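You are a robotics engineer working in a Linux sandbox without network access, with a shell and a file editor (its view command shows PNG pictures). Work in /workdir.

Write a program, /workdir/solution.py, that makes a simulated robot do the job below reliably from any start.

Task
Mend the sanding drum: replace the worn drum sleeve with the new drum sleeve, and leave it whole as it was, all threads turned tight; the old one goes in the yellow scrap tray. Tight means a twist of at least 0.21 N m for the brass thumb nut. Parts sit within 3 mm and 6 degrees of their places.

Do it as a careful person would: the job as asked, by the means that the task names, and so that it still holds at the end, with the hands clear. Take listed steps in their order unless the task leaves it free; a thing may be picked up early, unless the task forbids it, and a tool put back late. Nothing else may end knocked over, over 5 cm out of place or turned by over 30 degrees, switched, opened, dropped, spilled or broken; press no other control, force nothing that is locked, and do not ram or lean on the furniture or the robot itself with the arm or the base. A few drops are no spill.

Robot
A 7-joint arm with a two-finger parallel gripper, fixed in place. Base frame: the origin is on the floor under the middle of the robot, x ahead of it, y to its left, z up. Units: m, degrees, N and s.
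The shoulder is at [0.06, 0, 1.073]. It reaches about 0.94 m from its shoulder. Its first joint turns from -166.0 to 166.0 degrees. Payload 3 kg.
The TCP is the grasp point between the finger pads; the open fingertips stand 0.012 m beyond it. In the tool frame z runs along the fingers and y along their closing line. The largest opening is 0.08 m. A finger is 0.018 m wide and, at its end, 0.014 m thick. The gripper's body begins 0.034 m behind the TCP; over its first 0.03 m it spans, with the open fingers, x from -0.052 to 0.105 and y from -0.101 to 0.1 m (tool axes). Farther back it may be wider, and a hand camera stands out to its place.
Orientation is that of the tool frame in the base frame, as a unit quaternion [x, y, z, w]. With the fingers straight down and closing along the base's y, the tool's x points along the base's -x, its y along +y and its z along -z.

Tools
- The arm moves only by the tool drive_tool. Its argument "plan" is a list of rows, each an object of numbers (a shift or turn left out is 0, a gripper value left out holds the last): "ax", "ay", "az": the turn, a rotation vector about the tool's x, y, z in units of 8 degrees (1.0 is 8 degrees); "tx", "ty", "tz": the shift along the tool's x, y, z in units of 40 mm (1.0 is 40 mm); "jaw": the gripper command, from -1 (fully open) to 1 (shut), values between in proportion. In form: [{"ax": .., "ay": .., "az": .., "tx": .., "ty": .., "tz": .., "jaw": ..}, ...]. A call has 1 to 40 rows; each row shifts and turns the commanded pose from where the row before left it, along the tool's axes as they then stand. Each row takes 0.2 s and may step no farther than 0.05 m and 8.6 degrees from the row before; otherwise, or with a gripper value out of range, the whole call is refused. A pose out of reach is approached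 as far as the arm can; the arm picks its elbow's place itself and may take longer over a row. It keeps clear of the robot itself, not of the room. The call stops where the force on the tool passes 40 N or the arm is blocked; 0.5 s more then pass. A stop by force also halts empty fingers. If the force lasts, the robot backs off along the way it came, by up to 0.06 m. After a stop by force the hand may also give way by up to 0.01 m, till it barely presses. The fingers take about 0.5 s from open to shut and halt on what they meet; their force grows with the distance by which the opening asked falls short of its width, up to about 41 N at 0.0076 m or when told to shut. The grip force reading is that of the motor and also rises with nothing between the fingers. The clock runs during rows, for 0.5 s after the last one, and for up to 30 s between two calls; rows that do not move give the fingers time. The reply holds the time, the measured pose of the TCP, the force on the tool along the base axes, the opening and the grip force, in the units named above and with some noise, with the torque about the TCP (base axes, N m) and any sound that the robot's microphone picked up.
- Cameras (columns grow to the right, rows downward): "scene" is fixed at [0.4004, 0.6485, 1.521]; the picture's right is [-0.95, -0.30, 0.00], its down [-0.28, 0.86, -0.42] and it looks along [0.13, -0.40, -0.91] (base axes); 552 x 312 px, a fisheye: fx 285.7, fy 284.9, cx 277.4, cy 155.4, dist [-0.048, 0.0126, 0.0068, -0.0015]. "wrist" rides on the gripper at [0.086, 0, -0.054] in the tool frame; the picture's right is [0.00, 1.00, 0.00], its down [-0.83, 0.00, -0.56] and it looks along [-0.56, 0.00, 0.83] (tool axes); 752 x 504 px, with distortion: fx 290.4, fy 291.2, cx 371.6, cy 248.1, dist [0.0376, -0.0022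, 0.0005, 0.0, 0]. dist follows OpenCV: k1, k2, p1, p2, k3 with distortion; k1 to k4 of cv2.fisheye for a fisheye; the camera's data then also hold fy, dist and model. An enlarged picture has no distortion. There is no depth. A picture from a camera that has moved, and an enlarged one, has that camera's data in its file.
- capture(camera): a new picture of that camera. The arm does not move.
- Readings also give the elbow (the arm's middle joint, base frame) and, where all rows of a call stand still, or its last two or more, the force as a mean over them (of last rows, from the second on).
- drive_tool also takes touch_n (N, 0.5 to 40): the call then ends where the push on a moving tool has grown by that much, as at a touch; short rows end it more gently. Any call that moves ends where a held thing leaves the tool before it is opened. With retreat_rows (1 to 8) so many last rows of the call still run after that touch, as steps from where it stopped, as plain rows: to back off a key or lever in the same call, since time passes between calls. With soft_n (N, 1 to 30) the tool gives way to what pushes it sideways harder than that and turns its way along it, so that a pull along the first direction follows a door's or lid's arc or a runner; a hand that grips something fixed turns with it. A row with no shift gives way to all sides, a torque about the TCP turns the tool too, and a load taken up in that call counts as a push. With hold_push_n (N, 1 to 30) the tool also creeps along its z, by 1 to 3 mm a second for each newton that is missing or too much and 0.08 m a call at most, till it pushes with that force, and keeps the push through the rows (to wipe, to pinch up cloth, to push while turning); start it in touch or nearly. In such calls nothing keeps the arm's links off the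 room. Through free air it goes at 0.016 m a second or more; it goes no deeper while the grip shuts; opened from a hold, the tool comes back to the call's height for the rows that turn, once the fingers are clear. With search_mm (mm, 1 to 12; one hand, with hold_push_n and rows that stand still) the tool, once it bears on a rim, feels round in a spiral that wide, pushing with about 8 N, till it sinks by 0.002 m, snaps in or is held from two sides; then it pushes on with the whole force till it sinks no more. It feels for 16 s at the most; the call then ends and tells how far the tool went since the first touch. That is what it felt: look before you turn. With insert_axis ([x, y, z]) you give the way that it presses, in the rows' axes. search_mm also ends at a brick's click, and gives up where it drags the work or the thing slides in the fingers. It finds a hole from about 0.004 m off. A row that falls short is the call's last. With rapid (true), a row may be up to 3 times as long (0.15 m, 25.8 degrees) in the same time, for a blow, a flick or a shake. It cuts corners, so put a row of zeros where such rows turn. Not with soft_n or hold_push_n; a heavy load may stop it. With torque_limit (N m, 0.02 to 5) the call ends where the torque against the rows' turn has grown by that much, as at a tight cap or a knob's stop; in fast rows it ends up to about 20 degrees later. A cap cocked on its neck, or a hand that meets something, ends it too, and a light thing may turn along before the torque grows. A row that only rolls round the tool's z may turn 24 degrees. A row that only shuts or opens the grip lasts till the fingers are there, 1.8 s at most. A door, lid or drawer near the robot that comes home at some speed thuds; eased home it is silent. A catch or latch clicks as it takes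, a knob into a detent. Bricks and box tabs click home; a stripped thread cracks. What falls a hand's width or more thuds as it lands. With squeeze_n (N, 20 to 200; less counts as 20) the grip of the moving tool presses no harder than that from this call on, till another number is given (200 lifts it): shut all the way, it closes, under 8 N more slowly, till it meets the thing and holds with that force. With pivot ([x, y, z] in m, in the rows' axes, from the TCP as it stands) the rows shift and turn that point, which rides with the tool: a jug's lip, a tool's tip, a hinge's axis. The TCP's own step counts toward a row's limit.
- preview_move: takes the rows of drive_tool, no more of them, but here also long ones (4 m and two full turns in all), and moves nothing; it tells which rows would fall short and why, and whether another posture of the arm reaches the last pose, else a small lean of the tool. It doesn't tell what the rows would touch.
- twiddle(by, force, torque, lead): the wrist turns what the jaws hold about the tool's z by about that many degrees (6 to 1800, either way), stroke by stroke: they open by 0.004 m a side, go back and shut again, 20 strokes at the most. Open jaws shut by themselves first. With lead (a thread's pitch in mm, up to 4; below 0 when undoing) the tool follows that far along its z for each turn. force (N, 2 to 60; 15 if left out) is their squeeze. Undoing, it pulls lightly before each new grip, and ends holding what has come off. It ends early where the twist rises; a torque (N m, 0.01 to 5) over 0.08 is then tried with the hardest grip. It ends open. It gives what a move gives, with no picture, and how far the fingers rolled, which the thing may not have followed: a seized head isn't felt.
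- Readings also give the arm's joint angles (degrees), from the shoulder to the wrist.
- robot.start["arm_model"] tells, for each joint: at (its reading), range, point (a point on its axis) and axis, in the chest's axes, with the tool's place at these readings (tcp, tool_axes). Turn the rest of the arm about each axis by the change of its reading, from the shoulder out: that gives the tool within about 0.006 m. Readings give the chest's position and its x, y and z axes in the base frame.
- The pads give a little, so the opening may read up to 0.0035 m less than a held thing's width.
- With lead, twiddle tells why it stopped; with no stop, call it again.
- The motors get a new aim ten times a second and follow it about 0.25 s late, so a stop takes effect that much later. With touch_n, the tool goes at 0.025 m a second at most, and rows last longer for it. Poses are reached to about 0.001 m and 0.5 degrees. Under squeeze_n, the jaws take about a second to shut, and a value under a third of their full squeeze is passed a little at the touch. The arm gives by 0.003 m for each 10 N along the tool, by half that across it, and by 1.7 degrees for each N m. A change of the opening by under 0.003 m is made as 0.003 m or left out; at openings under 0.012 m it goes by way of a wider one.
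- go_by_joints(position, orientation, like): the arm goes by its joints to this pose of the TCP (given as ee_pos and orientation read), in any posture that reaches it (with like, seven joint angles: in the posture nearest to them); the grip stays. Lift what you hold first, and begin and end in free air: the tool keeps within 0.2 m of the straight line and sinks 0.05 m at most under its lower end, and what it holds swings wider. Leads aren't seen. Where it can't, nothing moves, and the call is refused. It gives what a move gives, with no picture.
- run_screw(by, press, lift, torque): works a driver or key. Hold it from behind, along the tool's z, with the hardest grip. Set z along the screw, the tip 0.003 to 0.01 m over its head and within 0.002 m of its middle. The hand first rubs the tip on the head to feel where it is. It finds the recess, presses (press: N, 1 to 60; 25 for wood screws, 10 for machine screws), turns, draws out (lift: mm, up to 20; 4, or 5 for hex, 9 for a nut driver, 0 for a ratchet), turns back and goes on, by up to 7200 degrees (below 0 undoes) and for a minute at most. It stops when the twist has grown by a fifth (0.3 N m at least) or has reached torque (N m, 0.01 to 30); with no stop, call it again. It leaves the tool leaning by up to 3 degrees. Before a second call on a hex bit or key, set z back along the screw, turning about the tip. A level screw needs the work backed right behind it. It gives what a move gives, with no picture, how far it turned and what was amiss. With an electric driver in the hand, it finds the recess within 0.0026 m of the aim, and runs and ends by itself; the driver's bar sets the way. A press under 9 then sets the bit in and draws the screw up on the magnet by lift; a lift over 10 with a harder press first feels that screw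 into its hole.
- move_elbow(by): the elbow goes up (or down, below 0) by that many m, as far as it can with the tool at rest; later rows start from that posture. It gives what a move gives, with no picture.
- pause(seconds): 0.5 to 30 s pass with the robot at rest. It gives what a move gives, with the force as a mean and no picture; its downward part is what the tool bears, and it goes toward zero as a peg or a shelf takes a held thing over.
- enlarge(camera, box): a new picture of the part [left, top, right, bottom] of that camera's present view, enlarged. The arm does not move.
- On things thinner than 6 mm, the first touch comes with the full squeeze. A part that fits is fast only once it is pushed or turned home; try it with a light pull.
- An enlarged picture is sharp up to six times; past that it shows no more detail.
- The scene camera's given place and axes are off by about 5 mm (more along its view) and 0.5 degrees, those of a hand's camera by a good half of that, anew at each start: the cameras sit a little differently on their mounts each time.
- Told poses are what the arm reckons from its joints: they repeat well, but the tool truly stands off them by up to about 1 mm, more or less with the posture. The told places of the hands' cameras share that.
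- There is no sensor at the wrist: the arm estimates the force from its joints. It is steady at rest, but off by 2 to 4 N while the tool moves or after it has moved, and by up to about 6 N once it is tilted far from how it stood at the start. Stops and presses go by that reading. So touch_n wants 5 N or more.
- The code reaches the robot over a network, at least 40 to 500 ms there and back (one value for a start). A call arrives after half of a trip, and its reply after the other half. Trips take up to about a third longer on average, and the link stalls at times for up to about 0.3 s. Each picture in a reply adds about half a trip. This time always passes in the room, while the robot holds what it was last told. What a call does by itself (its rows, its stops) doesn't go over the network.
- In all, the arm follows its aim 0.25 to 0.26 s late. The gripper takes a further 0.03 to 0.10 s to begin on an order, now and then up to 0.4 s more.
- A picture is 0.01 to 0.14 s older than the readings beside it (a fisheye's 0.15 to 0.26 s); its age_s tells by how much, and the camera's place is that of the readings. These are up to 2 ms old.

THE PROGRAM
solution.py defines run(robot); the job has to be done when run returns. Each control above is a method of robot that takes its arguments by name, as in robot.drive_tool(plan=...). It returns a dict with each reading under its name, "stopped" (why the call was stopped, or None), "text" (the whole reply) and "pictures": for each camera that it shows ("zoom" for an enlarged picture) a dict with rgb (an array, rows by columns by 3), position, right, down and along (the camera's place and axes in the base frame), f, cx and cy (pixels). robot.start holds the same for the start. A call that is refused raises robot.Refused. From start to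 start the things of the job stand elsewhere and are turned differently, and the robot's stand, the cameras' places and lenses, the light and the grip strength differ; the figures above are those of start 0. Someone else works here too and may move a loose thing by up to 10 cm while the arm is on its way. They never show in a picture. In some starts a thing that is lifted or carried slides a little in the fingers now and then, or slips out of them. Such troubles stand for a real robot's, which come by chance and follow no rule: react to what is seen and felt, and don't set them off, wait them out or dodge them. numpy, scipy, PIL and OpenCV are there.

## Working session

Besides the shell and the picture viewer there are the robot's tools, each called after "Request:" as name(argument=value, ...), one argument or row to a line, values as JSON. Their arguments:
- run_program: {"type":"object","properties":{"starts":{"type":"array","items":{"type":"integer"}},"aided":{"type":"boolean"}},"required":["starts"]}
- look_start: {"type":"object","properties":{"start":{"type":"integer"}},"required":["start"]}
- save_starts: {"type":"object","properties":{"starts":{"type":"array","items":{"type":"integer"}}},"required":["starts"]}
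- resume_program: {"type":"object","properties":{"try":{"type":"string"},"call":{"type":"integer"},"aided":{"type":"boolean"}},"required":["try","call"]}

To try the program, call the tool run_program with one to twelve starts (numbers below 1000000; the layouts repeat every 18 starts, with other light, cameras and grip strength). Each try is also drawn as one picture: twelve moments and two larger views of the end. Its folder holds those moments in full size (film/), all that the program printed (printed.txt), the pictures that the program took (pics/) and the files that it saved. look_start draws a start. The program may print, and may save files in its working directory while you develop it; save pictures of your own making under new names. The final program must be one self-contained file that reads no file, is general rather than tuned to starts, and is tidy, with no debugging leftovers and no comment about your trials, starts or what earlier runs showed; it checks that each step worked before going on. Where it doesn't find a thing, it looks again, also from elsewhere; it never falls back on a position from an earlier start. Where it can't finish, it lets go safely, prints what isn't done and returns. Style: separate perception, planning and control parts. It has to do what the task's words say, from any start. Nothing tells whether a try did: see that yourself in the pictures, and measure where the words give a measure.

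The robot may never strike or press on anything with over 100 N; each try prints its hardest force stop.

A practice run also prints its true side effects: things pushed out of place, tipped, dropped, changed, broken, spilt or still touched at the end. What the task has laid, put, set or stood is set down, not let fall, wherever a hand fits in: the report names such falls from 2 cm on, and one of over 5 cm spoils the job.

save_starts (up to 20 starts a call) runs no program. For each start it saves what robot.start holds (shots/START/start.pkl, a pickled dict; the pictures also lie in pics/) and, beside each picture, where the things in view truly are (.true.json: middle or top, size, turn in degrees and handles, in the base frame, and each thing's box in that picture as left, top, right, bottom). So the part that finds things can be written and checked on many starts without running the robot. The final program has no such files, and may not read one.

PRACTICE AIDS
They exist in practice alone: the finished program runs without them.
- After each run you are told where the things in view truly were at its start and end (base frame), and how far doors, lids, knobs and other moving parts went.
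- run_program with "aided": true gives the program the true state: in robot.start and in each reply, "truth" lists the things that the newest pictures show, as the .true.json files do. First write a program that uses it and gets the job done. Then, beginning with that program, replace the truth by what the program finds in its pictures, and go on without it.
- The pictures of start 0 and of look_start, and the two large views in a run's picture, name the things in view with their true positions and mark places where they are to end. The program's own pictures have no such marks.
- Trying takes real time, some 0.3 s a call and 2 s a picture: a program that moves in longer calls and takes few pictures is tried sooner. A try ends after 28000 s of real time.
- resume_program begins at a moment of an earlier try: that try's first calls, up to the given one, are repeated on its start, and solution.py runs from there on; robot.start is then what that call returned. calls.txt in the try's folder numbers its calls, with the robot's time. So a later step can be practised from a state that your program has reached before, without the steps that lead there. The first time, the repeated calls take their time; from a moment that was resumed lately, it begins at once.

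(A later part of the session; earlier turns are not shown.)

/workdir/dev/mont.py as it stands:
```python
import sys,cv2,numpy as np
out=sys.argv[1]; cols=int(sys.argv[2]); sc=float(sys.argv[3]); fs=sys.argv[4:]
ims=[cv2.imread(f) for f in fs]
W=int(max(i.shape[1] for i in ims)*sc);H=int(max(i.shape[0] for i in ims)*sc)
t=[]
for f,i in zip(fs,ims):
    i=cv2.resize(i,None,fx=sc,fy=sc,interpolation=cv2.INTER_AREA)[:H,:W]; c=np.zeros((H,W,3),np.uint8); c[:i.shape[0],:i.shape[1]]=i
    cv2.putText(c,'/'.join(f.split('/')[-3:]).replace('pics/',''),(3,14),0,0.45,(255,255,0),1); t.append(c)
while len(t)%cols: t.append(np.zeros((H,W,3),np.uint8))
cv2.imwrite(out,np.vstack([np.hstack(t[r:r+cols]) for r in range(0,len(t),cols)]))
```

View /workdir/runs/032_start4/film.png

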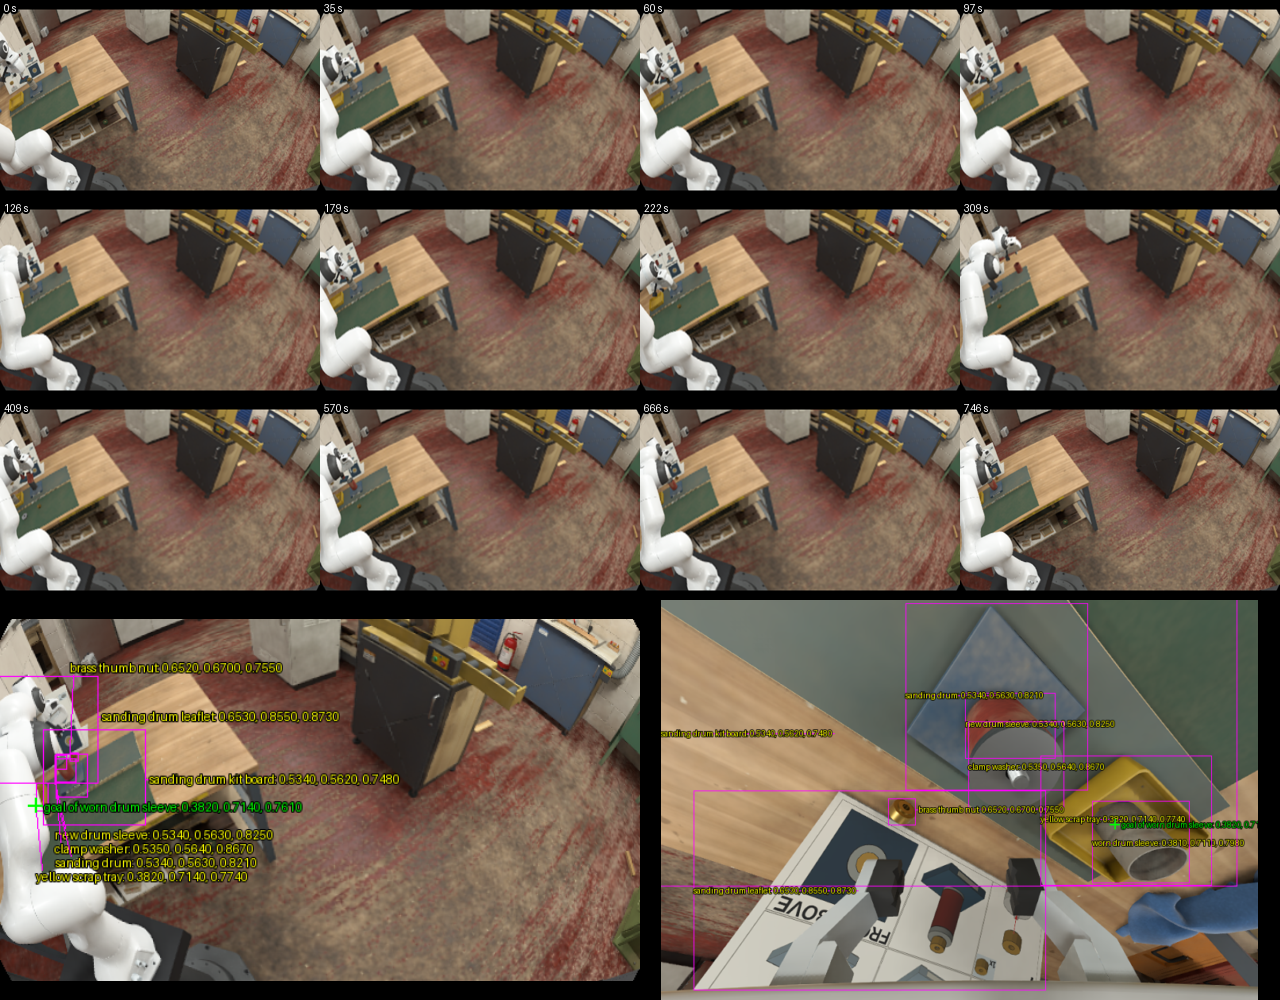

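```bash
cd /workdir && cat dev/build.sh && sh dev/build.sh && grep -c "DROP" solution.py; tail -3 solution.py
```

```text
#!/bin/bash
cd /workdir
if [ "$1" = final ]; then cp dev/main.py solution.py; else cat dev/main.py dev/wrap.py > solution.py; fi
python3 -c "import ast;ast.parse(open('solution.py').read())" && python3 -c "import solution" && echo built
built
0
        _pickle.dump(_FITS, open('fits.pkl', 'wb'))
        open('log.txt', 'w').write('\n'.join(_LOG) + '\n')
        print('calls', _STATE['n'], 'pics', _STATE['pics'], 'clock', _STATE['clock'])
```

Request:
run_program(
  starts=[8,13],
  aided=true,
)

```text
start 8: the program ran to its end; ended at 496 s after 370 calls; force stops 0; side effects: none; picture: runs/033_start8/film.png
truly, at the start (base frame, m): new drum sleeve middle [0.586, -0.033, 0.794], turned -88.0 degrees; clamp washer middle [0.625, 0.07, 0.867], turned -90.0 degrees; brass thumb nut middle [0.625, 0.07, 0.88], turned -90.0 degrees; worn drum sleeve middle [0.625, 0.07, 0.825], turned -90.0 degrees; yellow scrap tray top [0.625, 0.285, 0.761], turned -90.0 degrees; yellow scrap tray middle [0.625, 0.285, 0.774], turned -90.0 degrees; sanding drum middle [0.625, 0.07, 0.821], turned -90.0 degrees; sanding drum kit board middle [0.625, 0.07, 0.748], turned -90.0 degrees
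truly, at the end (base frame, m): new drum sleeve middle [0.625, 0.069, 0.825], turned -108.0 degrees; clamp washer middle [0.626, 0.069, 0.867], turned -90.0 degrees; brass thumb nut middle [0.625, 0.07, 0.88], turned -47.0 degrees; worn drum sleeve middle [0.625, 0.284, 0.798], turned -71.0 degrees; yellow scrap tray top [0.625, 0.285, 0.761], turned -90.0 degrees; sanding drum middle [0.625, 0.07, 0.821], turned -90.0 degrees; sanding drum kit board middle [0.625, 0.07, 0.748], turned -90.0 degrees; yellow scrap tray middle [0.625, 0.285, 0.774], turned -90.0 degrees
find and measure the drum
find the tray and the new sleeve
take the nut off
take the washer off
put the worn sleeve in the scrap tray
fit the new sleeve
fit the washer
screw the nut on tight
check the result
Done: the new sleeve is on, the nut is tight and the worn sleeve is in the scrap tray.
calls 370 pics 81 clock 495.6

start 13: the program ran to its end; ended at 675 s after 380 calls; force stops 0; side effects: none; picture: runs/033_start13/film.png
truly, at the start (base frame, m): new drum sleeve middle [0.656, -0.033, 0.794], turned -175.0 degrees; clamp washer middle [0.675, 0.07, 0.867], turned -90.0 degrees; brass thumb nut middle [0.675, 0.07, 0.88], turned -90.0 degrees; worn drum sleeve middle [0.675, 0.07, 0.825], turned -90.0 degrees; yellow scrap tray top [0.675, 0.285, 0.761], turned -90.0 degrees
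truly, at the end (base frame, m): new drum sleeve middle [0.675, 0.07, 0.825], turned 163.0 degrees; clamp washer middle [0.676, 0.069, 0.867], turned -94.0 degrees; brass thumb nut middle [0.676, 0.07, 0.88], turned 173.0 degrees; worn drum sleeve middle [0.675, 0.284, 0.798], turned -71.0 degrees; yellow scrap tray top [0.675, 0.285, 0.761], turned -90.0 degrees; sanding drum middle [0.676, 0.07, 0.821], turned -90.0 degrees; sanding drum kit board middle [0.675, 0.07, 0.748], turned -90.0 degrees; yellow scrap tray middle [0.675, 0.285, 0.774], turned -90.0 degrees
find and measure the drum
find the tray and the new sleeve
take the nut off
take the washer off
put the worn sleeve in the scrap tray
fit the new sleeve
fit the washer
screw the nut on tight
  trouble: the part has slipped out of the fingers
check the result
Done: the new sleeve is on, the nut is tight and the worn sleeve is in the scrap tray.
calls 380 pics 85 clock 674.1
```

```bash
cd /workdir && bash dev/build.sh final && cmp solution.py dev/main.py && grep -n "truth\|open(\|pickle\|DEV\|start [0-9]" solution.py | grep -v "arm.open\|def open\|self.open"; wc -l solution.py; md5sum solution.py
```

```text
built
1862 solution.py
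0a41e59e1d2a3b23d6d1cba70c69f136  solution.py
```

Request:
run_program(
  starts=[100,101,102,103,104,105,106,107,108,109],
)

```text
start 100: the program ran to its end; ended at 631 s after 379 calls; force stops 0; side effects: none; picture: runs/034_start100/film.png
truly, at the start (base frame, m): new drum sleeve middle [0.492, 0.469, 0.794], turned -68.0 degrees; clamp washer middle [0.393, 0.562, 0.867], turned -45.0 degrees; brass thumb nut middle [0.393, 0.562, 0.88], turned -45.0 degrees; worn drum sleeve middle [0.393, 0.562, 0.825], turned -45.0 degrees; yellow scrap tray top [0.241, 0.714, 0.761], turned -45.0 degrees; sanding drum middle [0.393, 0.562, 0.821], turned -45.0 degrees; sanding drum kit board middle [0.393, 0.562, 0.748], turned -45.0 degrees; yellow scrap tray middle [0.241, 0.714, 0.774], turned -45.0 degrees
truly, at the end (base frame, m): new drum sleeve middle [0.393, 0.562, 0.825], turned -56.0 degrees; clamp washer middle [0.394, 0.563, 0.867], turned -46.0 degrees; brass thumb nut middle [0.393, 0.562, 0.88], turned 172.0 degrees; worn drum sleeve middle [0.24, 0.712, 0.798], turned -28.0 degrees; yellow scrap tray top [0.241, 0.714, 0.761], turned -45.0 degrees; sanding drum middle [0.393, 0.562, 0.821], turned -45.0 degrees; sanding drum kit board middle [0.393, 0.562, 0.748], turned -45.0 degrees; yellow scrap tray middle [0.241, 0.714, 0.774], turned -45.0 degrees
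find and measure the drum
find the tray and the new sleeve
take the nut off
take the washer off
put the worn sleeve in the scrap tray
fit the new sleeve
fit the washer
screw the nut on tight
check the result
Done: the new sleeve is on, the nut is tight and the worn sleeve is in the scrap tray.

start 101: the program ran to its end; ended at 637 s after 424 calls; force stops 0; side effects: none; picture: runs/034_start101/film.png
truly, at the start (base frame, m): new drum sleeve middle [0.693, 0.414, 0.794], turned 6.0 degrees; clamp washer middle [0.463, 0.562, 0.867], turned -45.0 degrees; brass thumb nut middle [0.463, 0.562, 0.88], turned -45.0 degrees; worn drum sleeve middle [0.463, 0.562, 0.825], turned -45.0 degrees; yellow scrap tray top [0.311, 0.714, 0.761], turned -45.0 degrees; yellow scrap tray middle [0.311, 0.714, 0.774], turned -45.0 degrees
truly, at the end (base frame, m): new drum sleeve middle [0.463, 0.562, 0.825], turned 29.0 degrees; clamp washer middle [0.464, 0.563, 0.867], turned -47.0 degrees; brass thumb nut middle [0.463, 0.562, 0.88], turned -25.0 degrees; worn drum sleeve middle [0.311, 0.713, 0.798], turned -28.0 degrees; yellow scrap tray top [0.311, 0.714, 0.761], turned -45.0 degrees; sanding drum middle [0.463, 0.562, 0.821], turned -45.0 degrees; sanding drum kit board middle [0.463, 0.562, 0.748], turned -45.0 degrees; yellow scrap tray middle [0.311, 0.714, 0.774], turned -45.0 degrees
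find and measure the drum
find the tray and the new sleeve
take the nut off
take the washer off
put the worn sleeve in the scrap tray
fit the new sleeve
fit the washer
screw the nut on tight
  trouble: the part has slipped out of the fingers
  trouble: the part has slipped out of the fingers
  trouble: the part has slipped out of the fingers
check the result
Done: the new sleeve is on, the nut is tight and the worn sleeve is in the scrap tray.

start 102: the program ran to its end; ended at 630 s after 412 calls; force stops 0; side effects: none; picture: runs/034_start102/film.png
truly, at the start (base frame, m): new drum sleeve middle [0.556, 0.564, 0.794], turned 18.0 degrees; clamp washer middle [0.428, 0.668, 0.867], turned -45.0 degrees; brass thumb nut middle [0.428, 0.668, 0.88], turned -45.0 degrees; worn drum sleeve middle [0.428, 0.668, 0.825], turned -45.0 degrees; yellow scrap tray top [0.276, 0.82, 0.761], turned -45.0 degrees
truly, at the end (base frame, m): new drum sleeve middle [0.428, 0.67, 0.825], turned 31.0 degrees; clamp washer middle [0.428, 0.67, 0.867], turned -47.0 degrees; brass thumb nut middle [0.428, 0.669, 0.88], turned 20.0 degrees; worn drum sleeve middle [0.276, 0.821, 0.798], turned -46.0 degrees; yellow scrap tray top [0.276, 0.82, 0.761], turned -45.0 degrees; sanding drum middle [0.428, 0.669, 0.821], turned -45.0 degrees; sanding drum kit board middle [0.428, 0.668, 0.748], turned -45.0 degrees; yellow scrap tray middle [0.276, 0.82, 0.774], turned -45.0 degrees
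find and measure the drum
find the tray and the new sleeve
take the nut off
  trouble: the part has slipped out of the fingers
  trouble: the part has slipped out of the fingers
take the washer off
put the worn sleeve in the scrap tray
fit the new sleeve
fit the washer
screw the nut on tight
check the result
Done: the new sleeve is on, the nut is tight and the worn sleeve is in the scrap tray.

start 103: the program ran to its end; ended at 547 s after 376 calls; force stops 0; side effects: none; picture: runs/034_start103/film.png
truly, at the start (base frame, m): new drum sleeve middle [0.656, -0.033, 0.794], turned -175.0 degrees; clamp washer middle [0.675, 0.07, 0.867], turned -90.0 degrees; brass thumb nut middle [0.675, 0.07, 0.88], turned -90.0 degrees; worn drum sleeve middle [0.675, 0.07, 0.825], turned -90.0 degrees; yellow scrap tray top [0.675, 0.285, 0.761], turned -90.0 degrees; yellow scrap tray middle [0.675, 0.285, 0.774], turned -90.0 degrees
truly, at the end (base frame, m): new drum sleeve middle [0.675, 0.07, 0.825], turned 163.0 degrees; clamp washer middle [0.676, 0.069, 0.867], turned -102.0 degrees; brass thumb nut middle [0.675, 0.07, 0.88], turned -48.0 degrees; worn drum sleeve middle [0.675, 0.285, 0.798], turned -72.0 degrees; yellow scrap tray top [0.675, 0.285, 0.761], turned -90.0 degrees; sanding drum middle [0.675, 0.07, 0.821], turned -90.0 degrees; sanding drum kit board middle [0.675, 0.07, 0.748], turned -90.0 degrees; yellow scrap tray middle [0.675, 0.285, 0.774], turned -90.0 degrees
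find and measure the drum
find the tray and the new sleeve
take the nut off
take the washer off
put the worn sleeve in the scrap tray
fit the new sleeve
fit the washer
screw the nut on tight
check the result
Done: the new sleeve is on, the nut is tight and the worn sleeve is in the scrap tray.

start 104: the program ran to its end; ended at 519 s after 372 calls; force stops 0; side effects: none; picture: runs/034_start104/film.png
truly, at the start (base frame, m): new drum sleeve middle [0.561, 0.358, 0.794], turned 77.0 degrees; clamp washer middle [0.463, 0.491, 0.867], turned -45.0 degrees; brass thumb nut middle [0.463, 0.491, 0.88], turned -45.0 degrees; worn drum sleeve middle [0.463, 0.491, 0.825], turned -45.0 degrees; yellow scrap tray top [0.311, 0.643, 0.761], turned -45.0 degrees; yellow scrap tray middle [0.311, 0.643, 0.774], turned -45.0 degrees; sanding drum middle [0.463, 0.491, 0.821], turned -45.0 degrees; sanding drum kit board middle [0.463, 0.491, 0.748], turned -45.0 degrees
truly, at the end (base frame, m): new drum sleeve middle [0.463, 0.491, 0.825], turned 25.0 degrees; clamp washer middle [0.463, 0.492, 0.867], turned -49.0 degrees; brass thumb nut middle [0.463, 0.491, 0.88], turned 2.0 degrees; worn drum sleeve middle [0.311, 0.645, 0.798], turned -27.0 degrees; yellow scrap tray top [0.311, 0.643, 0.761], turned -45.0 degrees; sanding drum middle [0.463, 0.491, 0.821], turned -45.0 degrees; sanding drum kit board middle [0.463, 0.491, 0.748], turned -45.0 degrees; yellow scrap tray middle [0.311, 0.643, 0.774], turned -45.0 degrees
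find and measure the drum
find the tray and the new sleeve
take the nut off
take the washer off
put the worn sleeve in the scrap tray
fit the new sleeve
fit the washer
screw the nut on tight
check the result
Done: the new sleeve is on, the nut is tight and the worn sleeve is in the scrap tray.

start 105: the program ran to its end; ended at 668 s after 462 calls; force stops 0; side effects: none; picture: runs/034_start105/film.png
truly, at the start (base frame, m): new drum sleeve middle [0.549, 0.561, 0.794], turned -163.0 degrees; clamp washer middle [0.463, 0.633, 0.867], turned -45.0 degrees; brass thumb nut middle [0.463, 0.633, 0.88], turned -45.0 degrees; worn drum sleeve middle [0.463, 0.633, 0.825], turned -45.0 degrees; yellow scrap tray top [0.311, 0.785, 0.761], turned -45.0 degrees
truly, at the end (base frame, m): new drum sleeve middle [0.463, 0.633, 0.825], turned -152.0 degrees; clamp washer middle [0.463, 0.633, 0.867], turned -50.0 degrees; brass thumb nut middle [0.463, 0.633, 0.88], turned -118.0 degrees; worn drum sleeve middle [0.31, 0.784, 0.798], turned -30.0 degrees; yellow scrap tray top [0.311, 0.785, 0.761], turned -45.0 degrees; sanding drum middle [0.463, 0.633, 0.821], turned -46.0 degrees; sanding drum kit board middle [0.463, 0.633, 0.748], turned -45.0 degrees; yellow scrap tray middle [0.311, 0.785, 0.774], turned -45.0 degrees
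find and measure the drum
find the tray and the new sleeve
take the nut off
take the washer off
put the worn sleeve in the scrap tray
fit the new sleeve
fit the washer
  trouble: the part has slipped out of the fingers
screw the nut on tight
  trouble: the part has slipped out of the fingers
check the result
Done: the new sleeve is on, the nut is tight and the worn sleeve is in the scrap tray.

start 106: the program ran to its end; ended at 524 s after 392 calls; force stops 0; side effects: none; picture: runs/034_start106/film.png
truly, at the start (base frame, m): new drum sleeve middle [0.584, 0.417, 0.794], turned -115.0 degrees; clamp washer middle [0.392, 0.562, 0.867], turned -45.0 degrees; brass thumb nut middle [0.392, 0.562, 0.88], turned -45.0 degrees; worn drum sleeve middle [0.392, 0.562, 0.825], turned -45.0 degrees; yellow scrap tray top [0.24, 0.714, 0.761], turned -45.0 degrees
truly, at the end (base frame, m): new drum sleeve middle [0.393, 0.562, 0.825], turned -103.0 degrees; clamp washer middle [0.393, 0.563, 0.867], turned -49.0 degrees; brass thumb nut middle [0.393, 0.563, 0.88], turned 177.0 degrees; worn drum sleeve middle [0.24, 0.715, 0.798], turned -28.0 degrees; yellow scrap tray top [0.24, 0.714, 0.761], turned -45.0 degrees; sanding drum middle [0.393, 0.563, 0.821], turned -45.0 degrees; sanding drum kit board middle [0.392, 0.562, 0.748], turned -45.0 degrees; yellow scrap tray middle [0.24, 0.714, 0.774], turned -45.0 degrees
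find and measure the drum
find the tray and the new sleeve
take the nut off
take the washer off
put the worn sleeve in the scrap tray
fit the new sleeve
fit the washer
screw the nut on tight
check the result
Done: the new sleeve is on, the nut is tight and the worn sleeve is in the scrap tray.

start 107: the program ran to its end; ended at 542 s after 384 calls; force stops 0; side effects: none; picture: runs/034_start107/film.png
truly, at the start (base frame, m): new drum sleeve middle [0.553, 0.503, 0.794], turned 90.0 degrees; clamp washer middle [0.463, 0.633, 0.867], turned -45.0 degrees; brass thumb nut middle [0.463, 0.633, 0.88], turned -45.0 degrees; worn drum sleeve middle [0.463, 0.633, 0.825], turned -45.0 degrees; yellow scrap tray top [0.311, 0.785, 0.761], turned -45.0 degrees; sanding drum middle [0.463, 0.633, 0.821], turned -45.0 degrees
truly, at the end (base frame, m): new drum sleeve middle [0.463, 0.632, 0.825], turned 102.0 degrees; clamp washer middle [0.464, 0.632, 0.867], turned -52.0 degrees; brass thumb nut middle [0.463, 0.633, 0.88], turned -24.0 degrees; worn drum sleeve middle [0.31, 0.783, 0.798], turned -30.0 degrees; yellow scrap tray top [0.311, 0.785, 0.761], turned -45.0 degrees; sanding drum middle [0.463, 0.633, 0.821], turned -45.0 degrees; sanding drum kit board middle [0.463, 0.633, 0.748], turned -45.0 degrees; yellow scrap tray middle [0.311, 0.785, 0.774], turned -45.0 degrees
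find and measure the drum
find the tray and the new sleeve
take the nut off
take the washer off
put the worn sleeve in the scrap tray
fit the new sleeve
fit the washer
screw the nut on tight
  trouble: the fingers did not shut on the nut
check the result
Done: the new sleeve is on, the nut is tight and the worn sleeve is in the scrap tray.

start 108: the program ran to its end; ended at 535 s after 350 calls; force stops 0; side effects: none; picture: runs/034_start108/film.png
truly, at the start (base frame, m): new drum sleeve middle [0.643, 0.395, 0.794], turned 166.0 degrees; clamp washer middle [0.534, 0.562, 0.867], turned -45.0 degrees; brass thumb nut middle [0.534, 0.562, 0.88], turned -45.0 degrees; worn drum sleeve middle [0.534, 0.562, 0.825], turned -45.0 degrees; yellow scrap tray top [0.382, 0.714, 0.761], turned -45.0 degrees
truly, at the end (base frame, m): new drum sleeve middle [0.534, 0.561, 0.825], turned 179.0 degrees; clamp washer middle [0.534, 0.561, 0.867], turned -51.0 degrees; brass thumb nut middle [0.534, 0.561, 0.88], turned -1.0 degrees; worn drum sleeve middle [0.38, 0.711, 0.798], turned -29.0 degrees; yellow scrap tray top [0.382, 0.714, 0.761], turned -45.0 degrees; sanding drum middle [0.534, 0.561, 0.821], turned -45.0 degrees; sanding drum kit board middle [0.534, 0.562, 0.748], turned -45.0 degrees; yellow scrap tray middle [0.382, 0.714, 0.774], turned -45.0 degrees
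find and measure the drum
find the tray and the new sleeve
take the nut off
take the washer off
put the worn sleeve in the scrap tray
fit the new sleeve
fit the washer
screw the nut on tight
check the result
Done: the new sleeve is on, the nut is tight and the worn sleeve is in the scrap tray.

start 109: the program ran to its end; ended at 497 s after 396 calls; force stops 0; side effects: none; picture: runs/034_start109/film.png
truly, at the start (base frame, m): new drum sleeve middle [0.617, 0.44, 0.794], turned -17.0 degrees; clamp washer middle [0.428, 0.597, 0.867], turned -45.0 degrees; brass thumb nut middle [0.428, 0.597, 0.88], turned -45.0 degrees; worn drum sleeve middle [0.428, 0.597, 0.825], turned -45.0 degrees; yellow scrap tray top [0.276, 0.749, 0.761], turned -45.0 degrees
truly, at the end (base frame, m): new drum sleeve middle [0.429, 0.597, 0.825], turned 5.0 degrees; clamp washer middle [0.429, 0.597, 0.867], turned -47.0 degrees; brass thumb nut middle [0.428, 0.597, 0.88], turned -2.0 degrees; worn drum sleeve middle [0.276, 0.748, 0.798], turned -29.0 degrees; yellow scrap tray top [0.276, 0.75, 0.761], turned -45.0 degrees; sanding drum middle [0.428, 0.597, 0.821], turned -45.0 degrees; sanding drum kit board middle [0.428, 0.597, 0.748], turned -45.0 degrees; yellow scrap tray middle [0.276, 0.75, 0.774], turned -45.0 degrees
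find and measure the drum
find the tray and the new sleeve
take the nut off
take the washer off
put the worn sleeve in the scrap tray
fit the new sleeve
fit the washer
screw the nut on tight
check the result
Done: the new sleeve is on, the nut is tight and the worn sleeve is in the scrap tray.
```

```bash
cd /workdir && md5sum solution.py && ls runs/034_start107 runs/034_start107/film && tail -32 runs/034_start107/calls.txt | cut -c1-260; for s in 100 101 102 103 104 105 106 107 108 109; do ls runs/034_start$s/pics/*zoom.png | sort -t/ -k4 -n | tail -2 | head -1; done > work/ends.txt; cat work/ends.txt; python3 dev/mont.py work/m.png 4 0.5 $(cat work/ends.txt)
```

```text
0a41e59e1d2a3b23d6d1cba70c69f136  solution.py
runs/034_start107:
calls.txt
film
film.png
pics
printed.txt
solution.py

runs/034_start107/film:
00_0s.png
01_21s.png
02_53s.png
03_75s.png
04_98s.png
05_127s.png
06_172s.png
07_212s.png
08_267s.png
09_336s.png
10_446s.png
11_542s.png
353 517.2 s enlarge
354 518.9 s drive_tool
355 519.7 s drive_tool
356 519.8 s enlarge
357 520.8 s drive_tool
358 521.6 s drive_tool
359 521.7 s enlarge
360 522.7 s drive_tool
361 523.5 s drive_tool
362 523.6 s enlarge
363 524.5 s drive_tool
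364 525.3 s drive_tool
365 525.4 s enlarge
366 526.4 s drive_tool
367 527.1 s drive_tool
368 527.2 s enlarge
369 528.2 s drive_tool
370 529.0 s drive_tool
371 529.1 s enlarge
372 530.0 s drive_tool
373 530.8 s drive_tool
374 530.9 s enlarge
375 532.0 s drive_tool
376 533.5 s drive_tool
377 534.7 s drive_tool
378 536.5 s drive_tool
379 536.6 s enlarge
380 539.3 s drive_tool
381 539.4 s capture
382 539.7 s enlarge
383 542.3 s drive_tool
384 542.4 s capture
runs/034_start100/pics/422_zoom.png
runs/034_start101/pics/468_zoom.png
runs/034_start102/pics/455_zoom.png
runs/034_start103/pics/417_zoom.png
runs/034_start104/pics/412_zoom.png
runs/034_start105/pics/506_zoom.png
runs/034_start106/pics/433_zoom.png
runs/034_start107/pics/425_zoom.png
runs/034_start108/pics/390_zoom.png
runs/034_start109/pics/435_zoom.png
```

View /workdir/work/m.png

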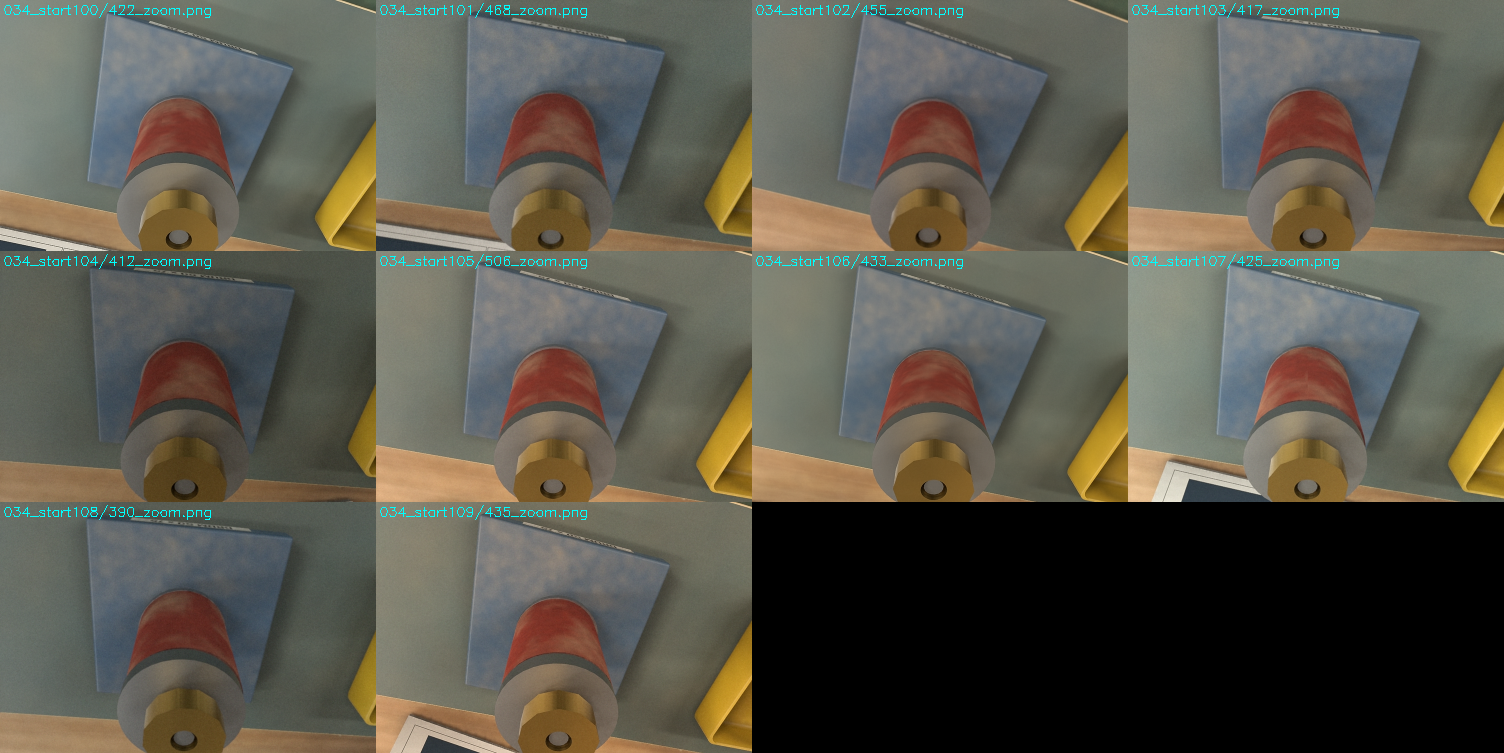

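```bash
cd /workdir && cp solution.py dev/final.py && for s in 100 101 102 103 104 105 106 107 108 109; do echo "$s: $(tail -11 runs/034_start$s/calls.txt | awk '{printf "%s:%s(%s) ", $1, substr($4,1,3), $2}')"; done; cat > solution.py <<'E'
import numpy as np
def run(robot):
    def read():
        rs = [robot.drive_tool(plan=[{}, {}]) for _ in range(3)]
        return np.mean([r['ft_torque'][2] for r in rs]), rs[-1]['gripper_width'], rs[-1]['grip_force']
    a = read()
    robot.drive_tool(plan=[{'jaw': -0.2}])
    b = read()
    print('gripping: twist %.2f width %.4f grip %.0f' % a, '| open: twist %.2f width %.4f grip %.0f' % b, '| on the nut %.2f N m' % (a[0] - b[0]))
E
```

```text
100: 369:enl(616.5) 370:dri(617.9) 371:dri(619.7) 372:dri(621.2) 373:dri(622.7) 374:enl(623.1) 375:dri(626.0) 376:cap(626.4) 377:enl(627.2) 378:dri(630.4) 379:cap(630.8) 
101: 414:dri(623.9) 415:dri(624.8) 416:dri(626.3) 417:dri(627.6) 418:dri(630.3) 419:enl(630.4) 420:dri(633.3) 421:cap(633.5) 422:enl(633.9) 423:dri(636.5) 424:cap(636.7) 
102: 402:dri(612.4) 403:dri(613.4) 404:dri(615.3) 405:dri(616.7) 406:dri(621.1) 407:enl(621.4) 408:dri(624.8) 409:cap(625.0) 410:enl(625.5) 411:dri(629.1) 412:cap(629.3) 
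103: 366:dri(534.6) 367:dri(535.5) 368:dri(537.0) 369:dri(538.3) 370:dri(540.4) 371:enl(540.5) 372:dri(543.1) 373:cap(543.4) 374:enl(543.8) 375:dri(546.4) 376:cap(546.6) 
104: 362:enl(507.3) 363:dri(508.3) 364:dri(509.5) 365:dri(510.7) 366:dri(513.4) 367:enl(513.5) 368:dri(516.2) 369:cap(516.3) 370:enl(516.6) 371:dri(519.1) 372:cap(519.2) 
105: 452:enl(655.2) 453:dri(656.2) 454:dri(657.2) 455:dri(658.4) 456:dri(661.4) 457:enl(661.5) 458:dri(664.2) 459:cap(664.3) 460:enl(664.6) 461:dri(667.3) 462:cap(667.4) 
106: 382:enl(510.6) 383:dri(511.8) 384:dri(513.2) 385:dri(514.4) 386:dri(517.8) 387:enl(517.9) 388:dri(520.5) 389:cap(520.6) 390:enl(520.9) 391:dri(523.5) 392:cap(523.6) 
107: 374:enl(530.9) 375:dri(532.0) 376:dri(533.5) 377:dri(534.7) 378:dri(536.5) 379:enl(536.6) 380:dri(539.3) 381:cap(539.4) 382:enl(539.7) 383:dri(542.3) 384:cap(542.4) 
108: 340:enl(522.6) 341:dri(523.9) 342:dri(525.5) 343:dri(526.8) 344:dri(528.3) 345:enl(528.5) 346:dri(531.4) 347:cap(531.6) 348:enl(532.0) 349:dri(534.6) 350:cap(534.9) 
109: 386:enl(486.8) 387:dri(487.7) 388:dri(489.1) 389:dri(490.3) 390:dri(491.4) 391:enl(491.5) 392:dri(494.2) 393:cap(494.3) 394:enl(494.5) 395:dri(497.1) 396:cap(497.1) 
```

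Request:
resume_program(
  try="034_start107",
  call=375,
)

```text
start 107: the program ran to its end; ended at 539 s after 7 calls; force stops 0; side effects: none; picture: runs/035_start107/film.png
truly, at the start (base frame, m): new drum sleeve middle [0.553, 0.503, 0.794], turned 90.0 degrees; clamp washer middle [0.463, 0.633, 0.867], turned -45.0 degrees; brass thumb nut middle [0.463, 0.633, 0.88], turned -45.0 degrees; worn drum sleeve middle [0.463, 0.633, 0.825], turned -45.0 degrees; yellow scrap tray top [0.311, 0.785, 0.761], turned -45.0 degrees; sanding drum middle [0.463, 0.633, 0.821], turned -45.0 degrees
truly, at the end (base frame, m): new drum sleeve middle [0.463, 0.632, 0.825], turned 102.0 degrees; clamp washer middle [0.464, 0.632, 0.867], turned -52.0 degrees; brass thumb nut middle [0.463, 0.633, 0.88], turned -24.0 degrees; worn drum sleeve middle [0.31, 0.783, 0.798], turned -30.0 degrees; yellow scrap tray top [0.311, 0.785, 0.761], turned -45.0 degrees; sanding drum middle [0.463, 0.633, 0.821], turned -45.0 degrees; sanding drum kit board middle [0.463, 0.633, 0.748], turned -45.0 degrees; yellow scrap tray middle [0.311, 0.785, 0.774], turned -45.0 degrees; sanding drum leaflet middle [0.564, 0.862, 0.873], turned -50.0 degrees
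gripping: twist 0.60 width 0.0302 grip 41 | open: twist 0.20 width 0.0481 grip 0 | on the nut 0.41 N m
```

Request:
resume_program(
  try="034_start100",
  call=370,
)

```text
start 100: the program ran to its end; ended at 628 s after 7 calls; force stops 0; side effects: none; picture: runs/036_start100/film.png
truly, at the start (base frame, m): new drum sleeve middle [0.492, 0.469, 0.794], turned -68.0 degrees; clamp washer middle [0.393, 0.562, 0.867], turned -45.0 degrees; brass thumb nut middle [0.393, 0.562, 0.88], turned -45.0 degrees; worn drum sleeve middle [0.393, 0.562, 0.825], turned -45.0 degrees; yellow scrap tray top [0.241, 0.714, 0.761], turned -45.0 degrees; sanding drum middle [0.393, 0.562, 0.821], turned -45.0 degrees; sanding drum kit board middle [0.393, 0.562, 0.748], turned -45.0 degrees; yellow scrap tray middle [0.241, 0.714, 0.774], turned -45.0 degrees
truly, at the end (base frame, m): new drum sleeve middle [0.393, 0.562, 0.825], turned -56.0 degrees; clamp washer middle [0.394, 0.563, 0.867], turned -46.0 degrees; brass thumb nut middle [0.393, 0.562, 0.88], turned 171.0 degrees; worn drum sleeve middle [0.24, 0.712, 0.798], turned -28.0 degrees; yellow scrap tray top [0.241, 0.714, 0.761], turned -45.0 degrees; sanding drum middle [0.393, 0.562, 0.821], turned -45.0 degrees; sanding drum kit board middle [0.393, 0.562, 0.748], turned -45.0 degrees; yellow scrap tray middle [0.241, 0.714, 0.774], turned -45.0 degrees; sanding drum leaflet middle [0.586, 0.732, 0.873], turned -47.0 degrees
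gripping: twist 0.35 width 0.0304 grip 30 | open: twist 0.02 width 0.0483 grip 0 | on the nut 0.33 N m
```

Request:
resume_program(
  try="034_start101",
  call=415,
)

```text
start 101: the program ran to its end; ended at 633 s after 7 calls; force stops 0; side effects: none; picture: runs/037_start101/film.png
truly, at the start (base frame, m): new drum sleeve middle [0.693, 0.414, 0.794], turned 6.0 degrees; clamp washer middle [0.463, 0.562, 0.867], turned -45.0 degrees; brass thumb nut middle [0.463, 0.562, 0.88], turned -45.0 degrees; worn drum sleeve middle [0.463, 0.562, 0.825], turned -45.0 degrees; yellow scrap tray top [0.311, 0.714, 0.761], turned -45.0 degrees; yellow scrap tray middle [0.311, 0.714, 0.774], turned -45.0 degrees
truly, at the end (base frame, m): new drum sleeve middle [0.463, 0.562, 0.825], turned 29.0 degrees; clamp washer middle [0.464, 0.563, 0.867], turned -47.0 degrees; brass thumb nut middle [0.463, 0.562, 0.88], turned -25.0 degrees; worn drum sleeve middle [0.311, 0.713, 0.798], turned -28.0 degrees; yellow scrap tray top [0.311, 0.714, 0.761], turned -45.0 degrees; sanding drum middle [0.463, 0.562, 0.821], turned -45.0 degrees; sanding drum kit board middle [0.463, 0.562, 0.748], turned -45.0 degrees; sanding drum leaflet middle [0.62, 0.749, 0.873], turned -48.0 degrees; yellow scrap tray middle [0.311, 0.714, 0.774], turned -45.0 degrees
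gripping: twist 0.42 width 0.0302 grip 32 | open: twist 0.03 width 0.0482 grip 0 | on the nut 0.39 N m
```

Request:
resume_program(
  try="034_start102",
  call=403,
)

```text
start 102: the program ran to its end; ended at 622 s after 7 calls; force stops 0; side effects: none; picture: runs/038_start102/film.png
truly, at the start (base frame, m): new drum sleeve middle [0.556, 0.564, 0.794], turned 18.0 degrees; clamp washer middle [0.428, 0.668, 0.867], turned -45.0 degrees; brass thumb nut middle [0.428, 0.668, 0.88], turned -45.0 degrees; worn drum sleeve middle [0.428, 0.668, 0.825], turned -45.0 degrees; yellow scrap tray top [0.276, 0.82, 0.761], turned -45.0 degrees
truly, at the end (base frame, m): new drum sleeve middle [0.428, 0.67, 0.825], turned 31.0 degrees; clamp washer middle [0.428, 0.67, 0.867], turned -47.0 degrees; brass thumb nut middle [0.428, 0.669, 0.88], turned 20.0 degrees; worn drum sleeve middle [0.276, 0.821, 0.798], turned -46.0 degrees; yellow scrap tray top [0.276, 0.82, 0.761], turned -45.0 degrees; sanding drum middle [0.428, 0.669, 0.821], turned -45.0 degrees; sanding drum kit board middle [0.428, 0.668, 0.748], turned -45.0 degrees; yellow scrap tray middle [0.276, 0.82, 0.774], turned -45.0 degrees; sanding drum leaflet middle [0.588, 0.888, 0.873], turned -33.0 degrees
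gripping: twist 0.52 width 0.0301 grip 44 | open: twist 0.04 width 0.0479 grip 0 | on the nut 0.48 N m
```

Request:
resume_program(
  try="034_start103",
  call=367,
)

```text
start 103: the program ran to its end; ended at 544 s after 7 calls; force stops 0; side effects: none; picture: runs/039_start103/film.png
truly, at the start (base frame, m): new drum sleeve middle [0.656, -0.033, 0.794], turned -175.0 degrees; clamp washer middle [0.675, 0.07, 0.867], turned -90.0 degrees; brass thumb nut middle [0.675, 0.07, 0.88], turned -90.0 degrees; worn drum sleeve middle [0.675, 0.07, 0.825], turned -90.0 degrees; yellow scrap tray top [0.675, 0.285, 0.761], turned -90.0 degrees; yellow scrap tray middle [0.675, 0.285, 0.774], turned -90.0 degrees
truly, at the end (base frame, m): new drum sleeve middle [0.675, 0.07, 0.825], turned 163.0 degrees; clamp washer middle [0.676, 0.069, 0.867], turned -102.0 degrees; brass thumb nut middle [0.675, 0.07, 0.88], turned -49.0 degrees; worn drum sleeve middle [0.675, 0.285, 0.798], turned -72.0 degrees; yellow scrap tray top [0.675, 0.285, 0.761], turned -90.0 degrees; sanding drum middle [0.675, 0.07, 0.821], turned -90.0 degrees; sanding drum kit board middle [0.675, 0.07, 0.748], turned -90.0 degrees; yellow scrap tray middle [0.675, 0.285, 0.774], turned -90.0 degrees; sanding drum leaflet middle [0.918, 0.167, 0.873], turned -82.0 degrees
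gripping: twist 0.35 width 0.0309 grip 34 | open: twist -0.15 width 0.0479 grip 0 | on the nut 0.50 N m
```

Request:
resume_program(
  try="034_start104",
  call=363,
)

```text
start 104: the program ran to its end; ended at 516 s after 7 calls; force stops 0; side effects: none; picture: runs/040_start104/film.png
truly, at the start (base frame, m): new drum sleeve middle [0.561, 0.358, 0.794], turned 77.0 degrees; clamp washer middle [0.463, 0.491, 0.867], turned -45.0 degrees; brass thumb nut middle [0.463, 0.491, 0.88], turned -45.0 degrees; worn drum sleeve middle [0.463, 0.491, 0.825], turned -45.0 degrees; yellow scrap tray top [0.311, 0.643, 0.761], turned -45.0 degrees; yellow scrap tray middle [0.311, 0.643, 0.774], turned -45.0 degrees; sanding drum middle [0.463, 0.491, 0.821], turned -45.0 degrees; sanding drum kit board middle [0.463, 0.491, 0.748], turned -45.0 degrees
truly, at the end (base frame, m): new drum sleeve middle [0.463, 0.491, 0.825], turned 25.0 degrees; clamp washer middle [0.463, 0.492, 0.867], turned -49.0 degrees; brass thumb nut middle [0.463, 0.491, 0.88], turned 1.0 degrees; worn drum sleeve middle [0.311, 0.645, 0.798], turned -27.0 degrees; yellow scrap tray top [0.311, 0.643, 0.761], turned -45.0 degrees; sanding drum middle [0.463, 0.491, 0.821], turned -45.0 degrees; sanding drum kit board middle [0.463, 0.491, 0.748], turned -45.0 degrees; yellow scrap tray middle [0.311, 0.643, 0.774], turned -45.0 degrees; sanding drum leaflet middle [0.655, 0.676, 0.873], turned -32.0 degrees
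gripping: twist 0.39 width 0.0302 grip 38 | open: twist -0.14 width 0.0482 grip 0 | on the nut 0.53 N m
```

Request:
resume_program(
  try="034_start105",
  call=453,
)

```text
start 105: the program ran to its end; ended at 663 s after 7 calls; force stops 0; side effects: none; picture: runs/041_start105/film.png
truly, at the start (base frame, m): new drum sleeve middle [0.549, 0.561, 0.794], turned -163.0 degrees; clamp washer middle [0.463, 0.633, 0.867], turned -45.0 degrees; brass thumb nut middle [0.463, 0.633, 0.88], turned -45.0 degrees; worn drum sleeve middle [0.463, 0.633, 0.825], turned -45.0 degrees; yellow scrap tray top [0.311, 0.785, 0.761], turned -45.0 degrees
truly, at the end (base frame, m): new drum sleeve middle [0.463, 0.633, 0.825], turned -152.0 degrees; clamp washer middle [0.463, 0.633, 0.867], turned -50.0 degrees; brass thumb nut middle [0.463, 0.633, 0.88], turned -118.0 degrees; worn drum sleeve middle [0.31, 0.784, 0.798], turned -30.0 degrees; yellow scrap tray top [0.311, 0.785, 0.761], turned -45.0 degrees; sanding drum middle [0.463, 0.633, 0.821], turned -46.0 degrees; sanding drum kit board middle [0.463, 0.633, 0.748], turned -45.0 degrees; yellow scrap tray middle [0.311, 0.785, 0.774], turned -45.0 degrees; sanding drum leaflet middle [0.605, 0.901, 0.873], turned -47.0 degrees
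gripping: twist 0.43 width 0.0302 grip 37 | open: twist -0.01 width 0.0482 grip 0 | on the nut 0.44 N m
```

Request:
resume_program(
  try="034_start106",
  call=383,
)

```text
start 106: the program ran to its end; ended at 520 s after 7 calls; force stops 0; side effects: none; picture: runs/042_start106/film.png
truly, at the start (base frame, m): new drum sleeve middle [0.584, 0.417, 0.794], turned -115.0 degrees; clamp washer middle [0.392, 0.562, 0.867], turned -45.0 degrees; brass thumb nut middle [0.392, 0.562, 0.88], turned -45.0 degrees; worn drum sleeve middle [0.392, 0.562, 0.825], turned -45.0 degrees; yellow scrap tray top [0.24, 0.714, 0.761], turned -45.0 degrees
truly, at the end (base frame, m): new drum sleeve middle [0.393, 0.562, 0.825], turned -103.0 degrees; clamp washer middle [0.393, 0.563, 0.867], turned -49.0 degrees; brass thumb nut middle [0.393, 0.563, 0.88], turned 177.0 degrees; worn drum sleeve middle [0.24, 0.715, 0.798], turned -28.0 degrees; yellow scrap tray top [0.24, 0.714, 0.761], turned -45.0 degrees; sanding drum middle [0.393, 0.563, 0.821], turned -45.0 degrees; sanding drum kit board middle [0.392, 0.562, 0.748], turned -45.0 degrees; yellow scrap tray middle [0.24, 0.714, 0.774], turned -45.0 degrees; sanding drum leaflet middle [0.605, 0.726, 0.873], turned -36.0 degrees
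gripping: twist 0.42 width 0.0300 grip 43 | open: twist -0.01 width 0.0480 grip 0 | on the nut 0.43 N m
```

Request:
resume_program(
  try="034_start108",
  call=341,
)

```text
start 108: the program ran to its end; ended at 532 s after 7 calls; force stops 0; side effects: none; picture: runs/043_start108/film.png
truly, at the start (base frame, m): new drum sleeve middle [0.643, 0.395, 0.794], turned 166.0 degrees; clamp washer middle [0.534, 0.562, 0.867], turned -45.0 degrees; brass thumb nut middle [0.534, 0.562, 0.88], turned -45.0 degrees; worn drum sleeve middle [0.534, 0.562, 0.825], turned -45.0 degrees; yellow scrap tray top [0.382, 0.714, 0.761], turned -45.0 degrees
truly, at the end (base frame, m): new drum sleeve middle [0.534, 0.561, 0.825], turned 179.0 degrees; clamp washer middle [0.534, 0.561, 0.867], turned -51.0 degrees; brass thumb nut middle [0.534, 0.561, 0.88], turned -2.0 degrees; worn drum sleeve middle [0.38, 0.711, 0.798], turned -29.0 degrees; yellow scrap tray top [0.382, 0.714, 0.761], turned -45.0 degrees; sanding drum middle [0.534, 0.561, 0.821], turned -45.0 degrees; sanding drum kit board middle [0.534, 0.562, 0.748], turned -45.0 degrees; yellow scrap tray middle [0.382, 0.714, 0.774], turned -45.0 degrees; sanding drum leaflet middle [0.644, 0.814, 0.873], turned -34.0 degrees
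gripping: twist 0.46 width 0.0304 grip 36 | open: twist -0.12 width 0.0484 grip 0 | on the nut 0.59 N m
```

Request:
resume_program(
  try="034_start109",
  call=387,
)

```text
start 109: the program ran to its end; ended at 495 s after 7 calls; force stops 0; side effects: none; picture: runs/044_start109/film.png
truly, at the start (base frame, m): new drum sleeve middle [0.617, 0.44, 0.794], turned -17.0 degrees; clamp washer middle [0.428, 0.597, 0.867], turned -45.0 degrees; brass thumb nut middle [0.428, 0.597, 0.88], turned -45.0 degrees; worn drum sleeve middle [0.428, 0.597, 0.825], turned -45.0 degrees; yellow scrap tray top [0.276, 0.749, 0.761], turned -45.0 degrees
truly, at the end (base frame, m): new drum sleeve middle [0.429, 0.597, 0.825], turned 5.0 degrees; clamp washer middle [0.429, 0.597, 0.867], turned -48.0 degrees; brass thumb nut middle [0.428, 0.597, 0.88], turned -3.0 degrees; worn drum sleeve middle [0.276, 0.748, 0.798], turned -29.0 degrees; yellow scrap tray top [0.276, 0.75, 0.761], turned -45.0 degrees; sanding drum middle [0.428, 0.597, 0.821], turned -45.0 degrees; sanding drum kit board middle [0.428, 0.597, 0.748], turned -45.0 degrees; yellow scrap tray middle [0.276, 0.75, 0.774], turned -45.0 degrees; sanding drum leaflet middle [0.571, 0.835, 0.873], turned -59.0 degrees
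gripping: twist 0.43 width 0.0302 grip 31 | open: twist 0.03 width 0.0482 grip 0 | on the nut 0.41 N m
```

```bash
cd /workdir && cp solution.py dev/probe.py && cp dev/final.py solution.py && md5sum solution.py && cmp solution.py runs/034_start100/solution.py && echo "restored: identical to the file that ran"
```

```text
0a41e59e1d2a3b23d6d1cba70c69f136  solution.py
restored: identical to the file that ran
```

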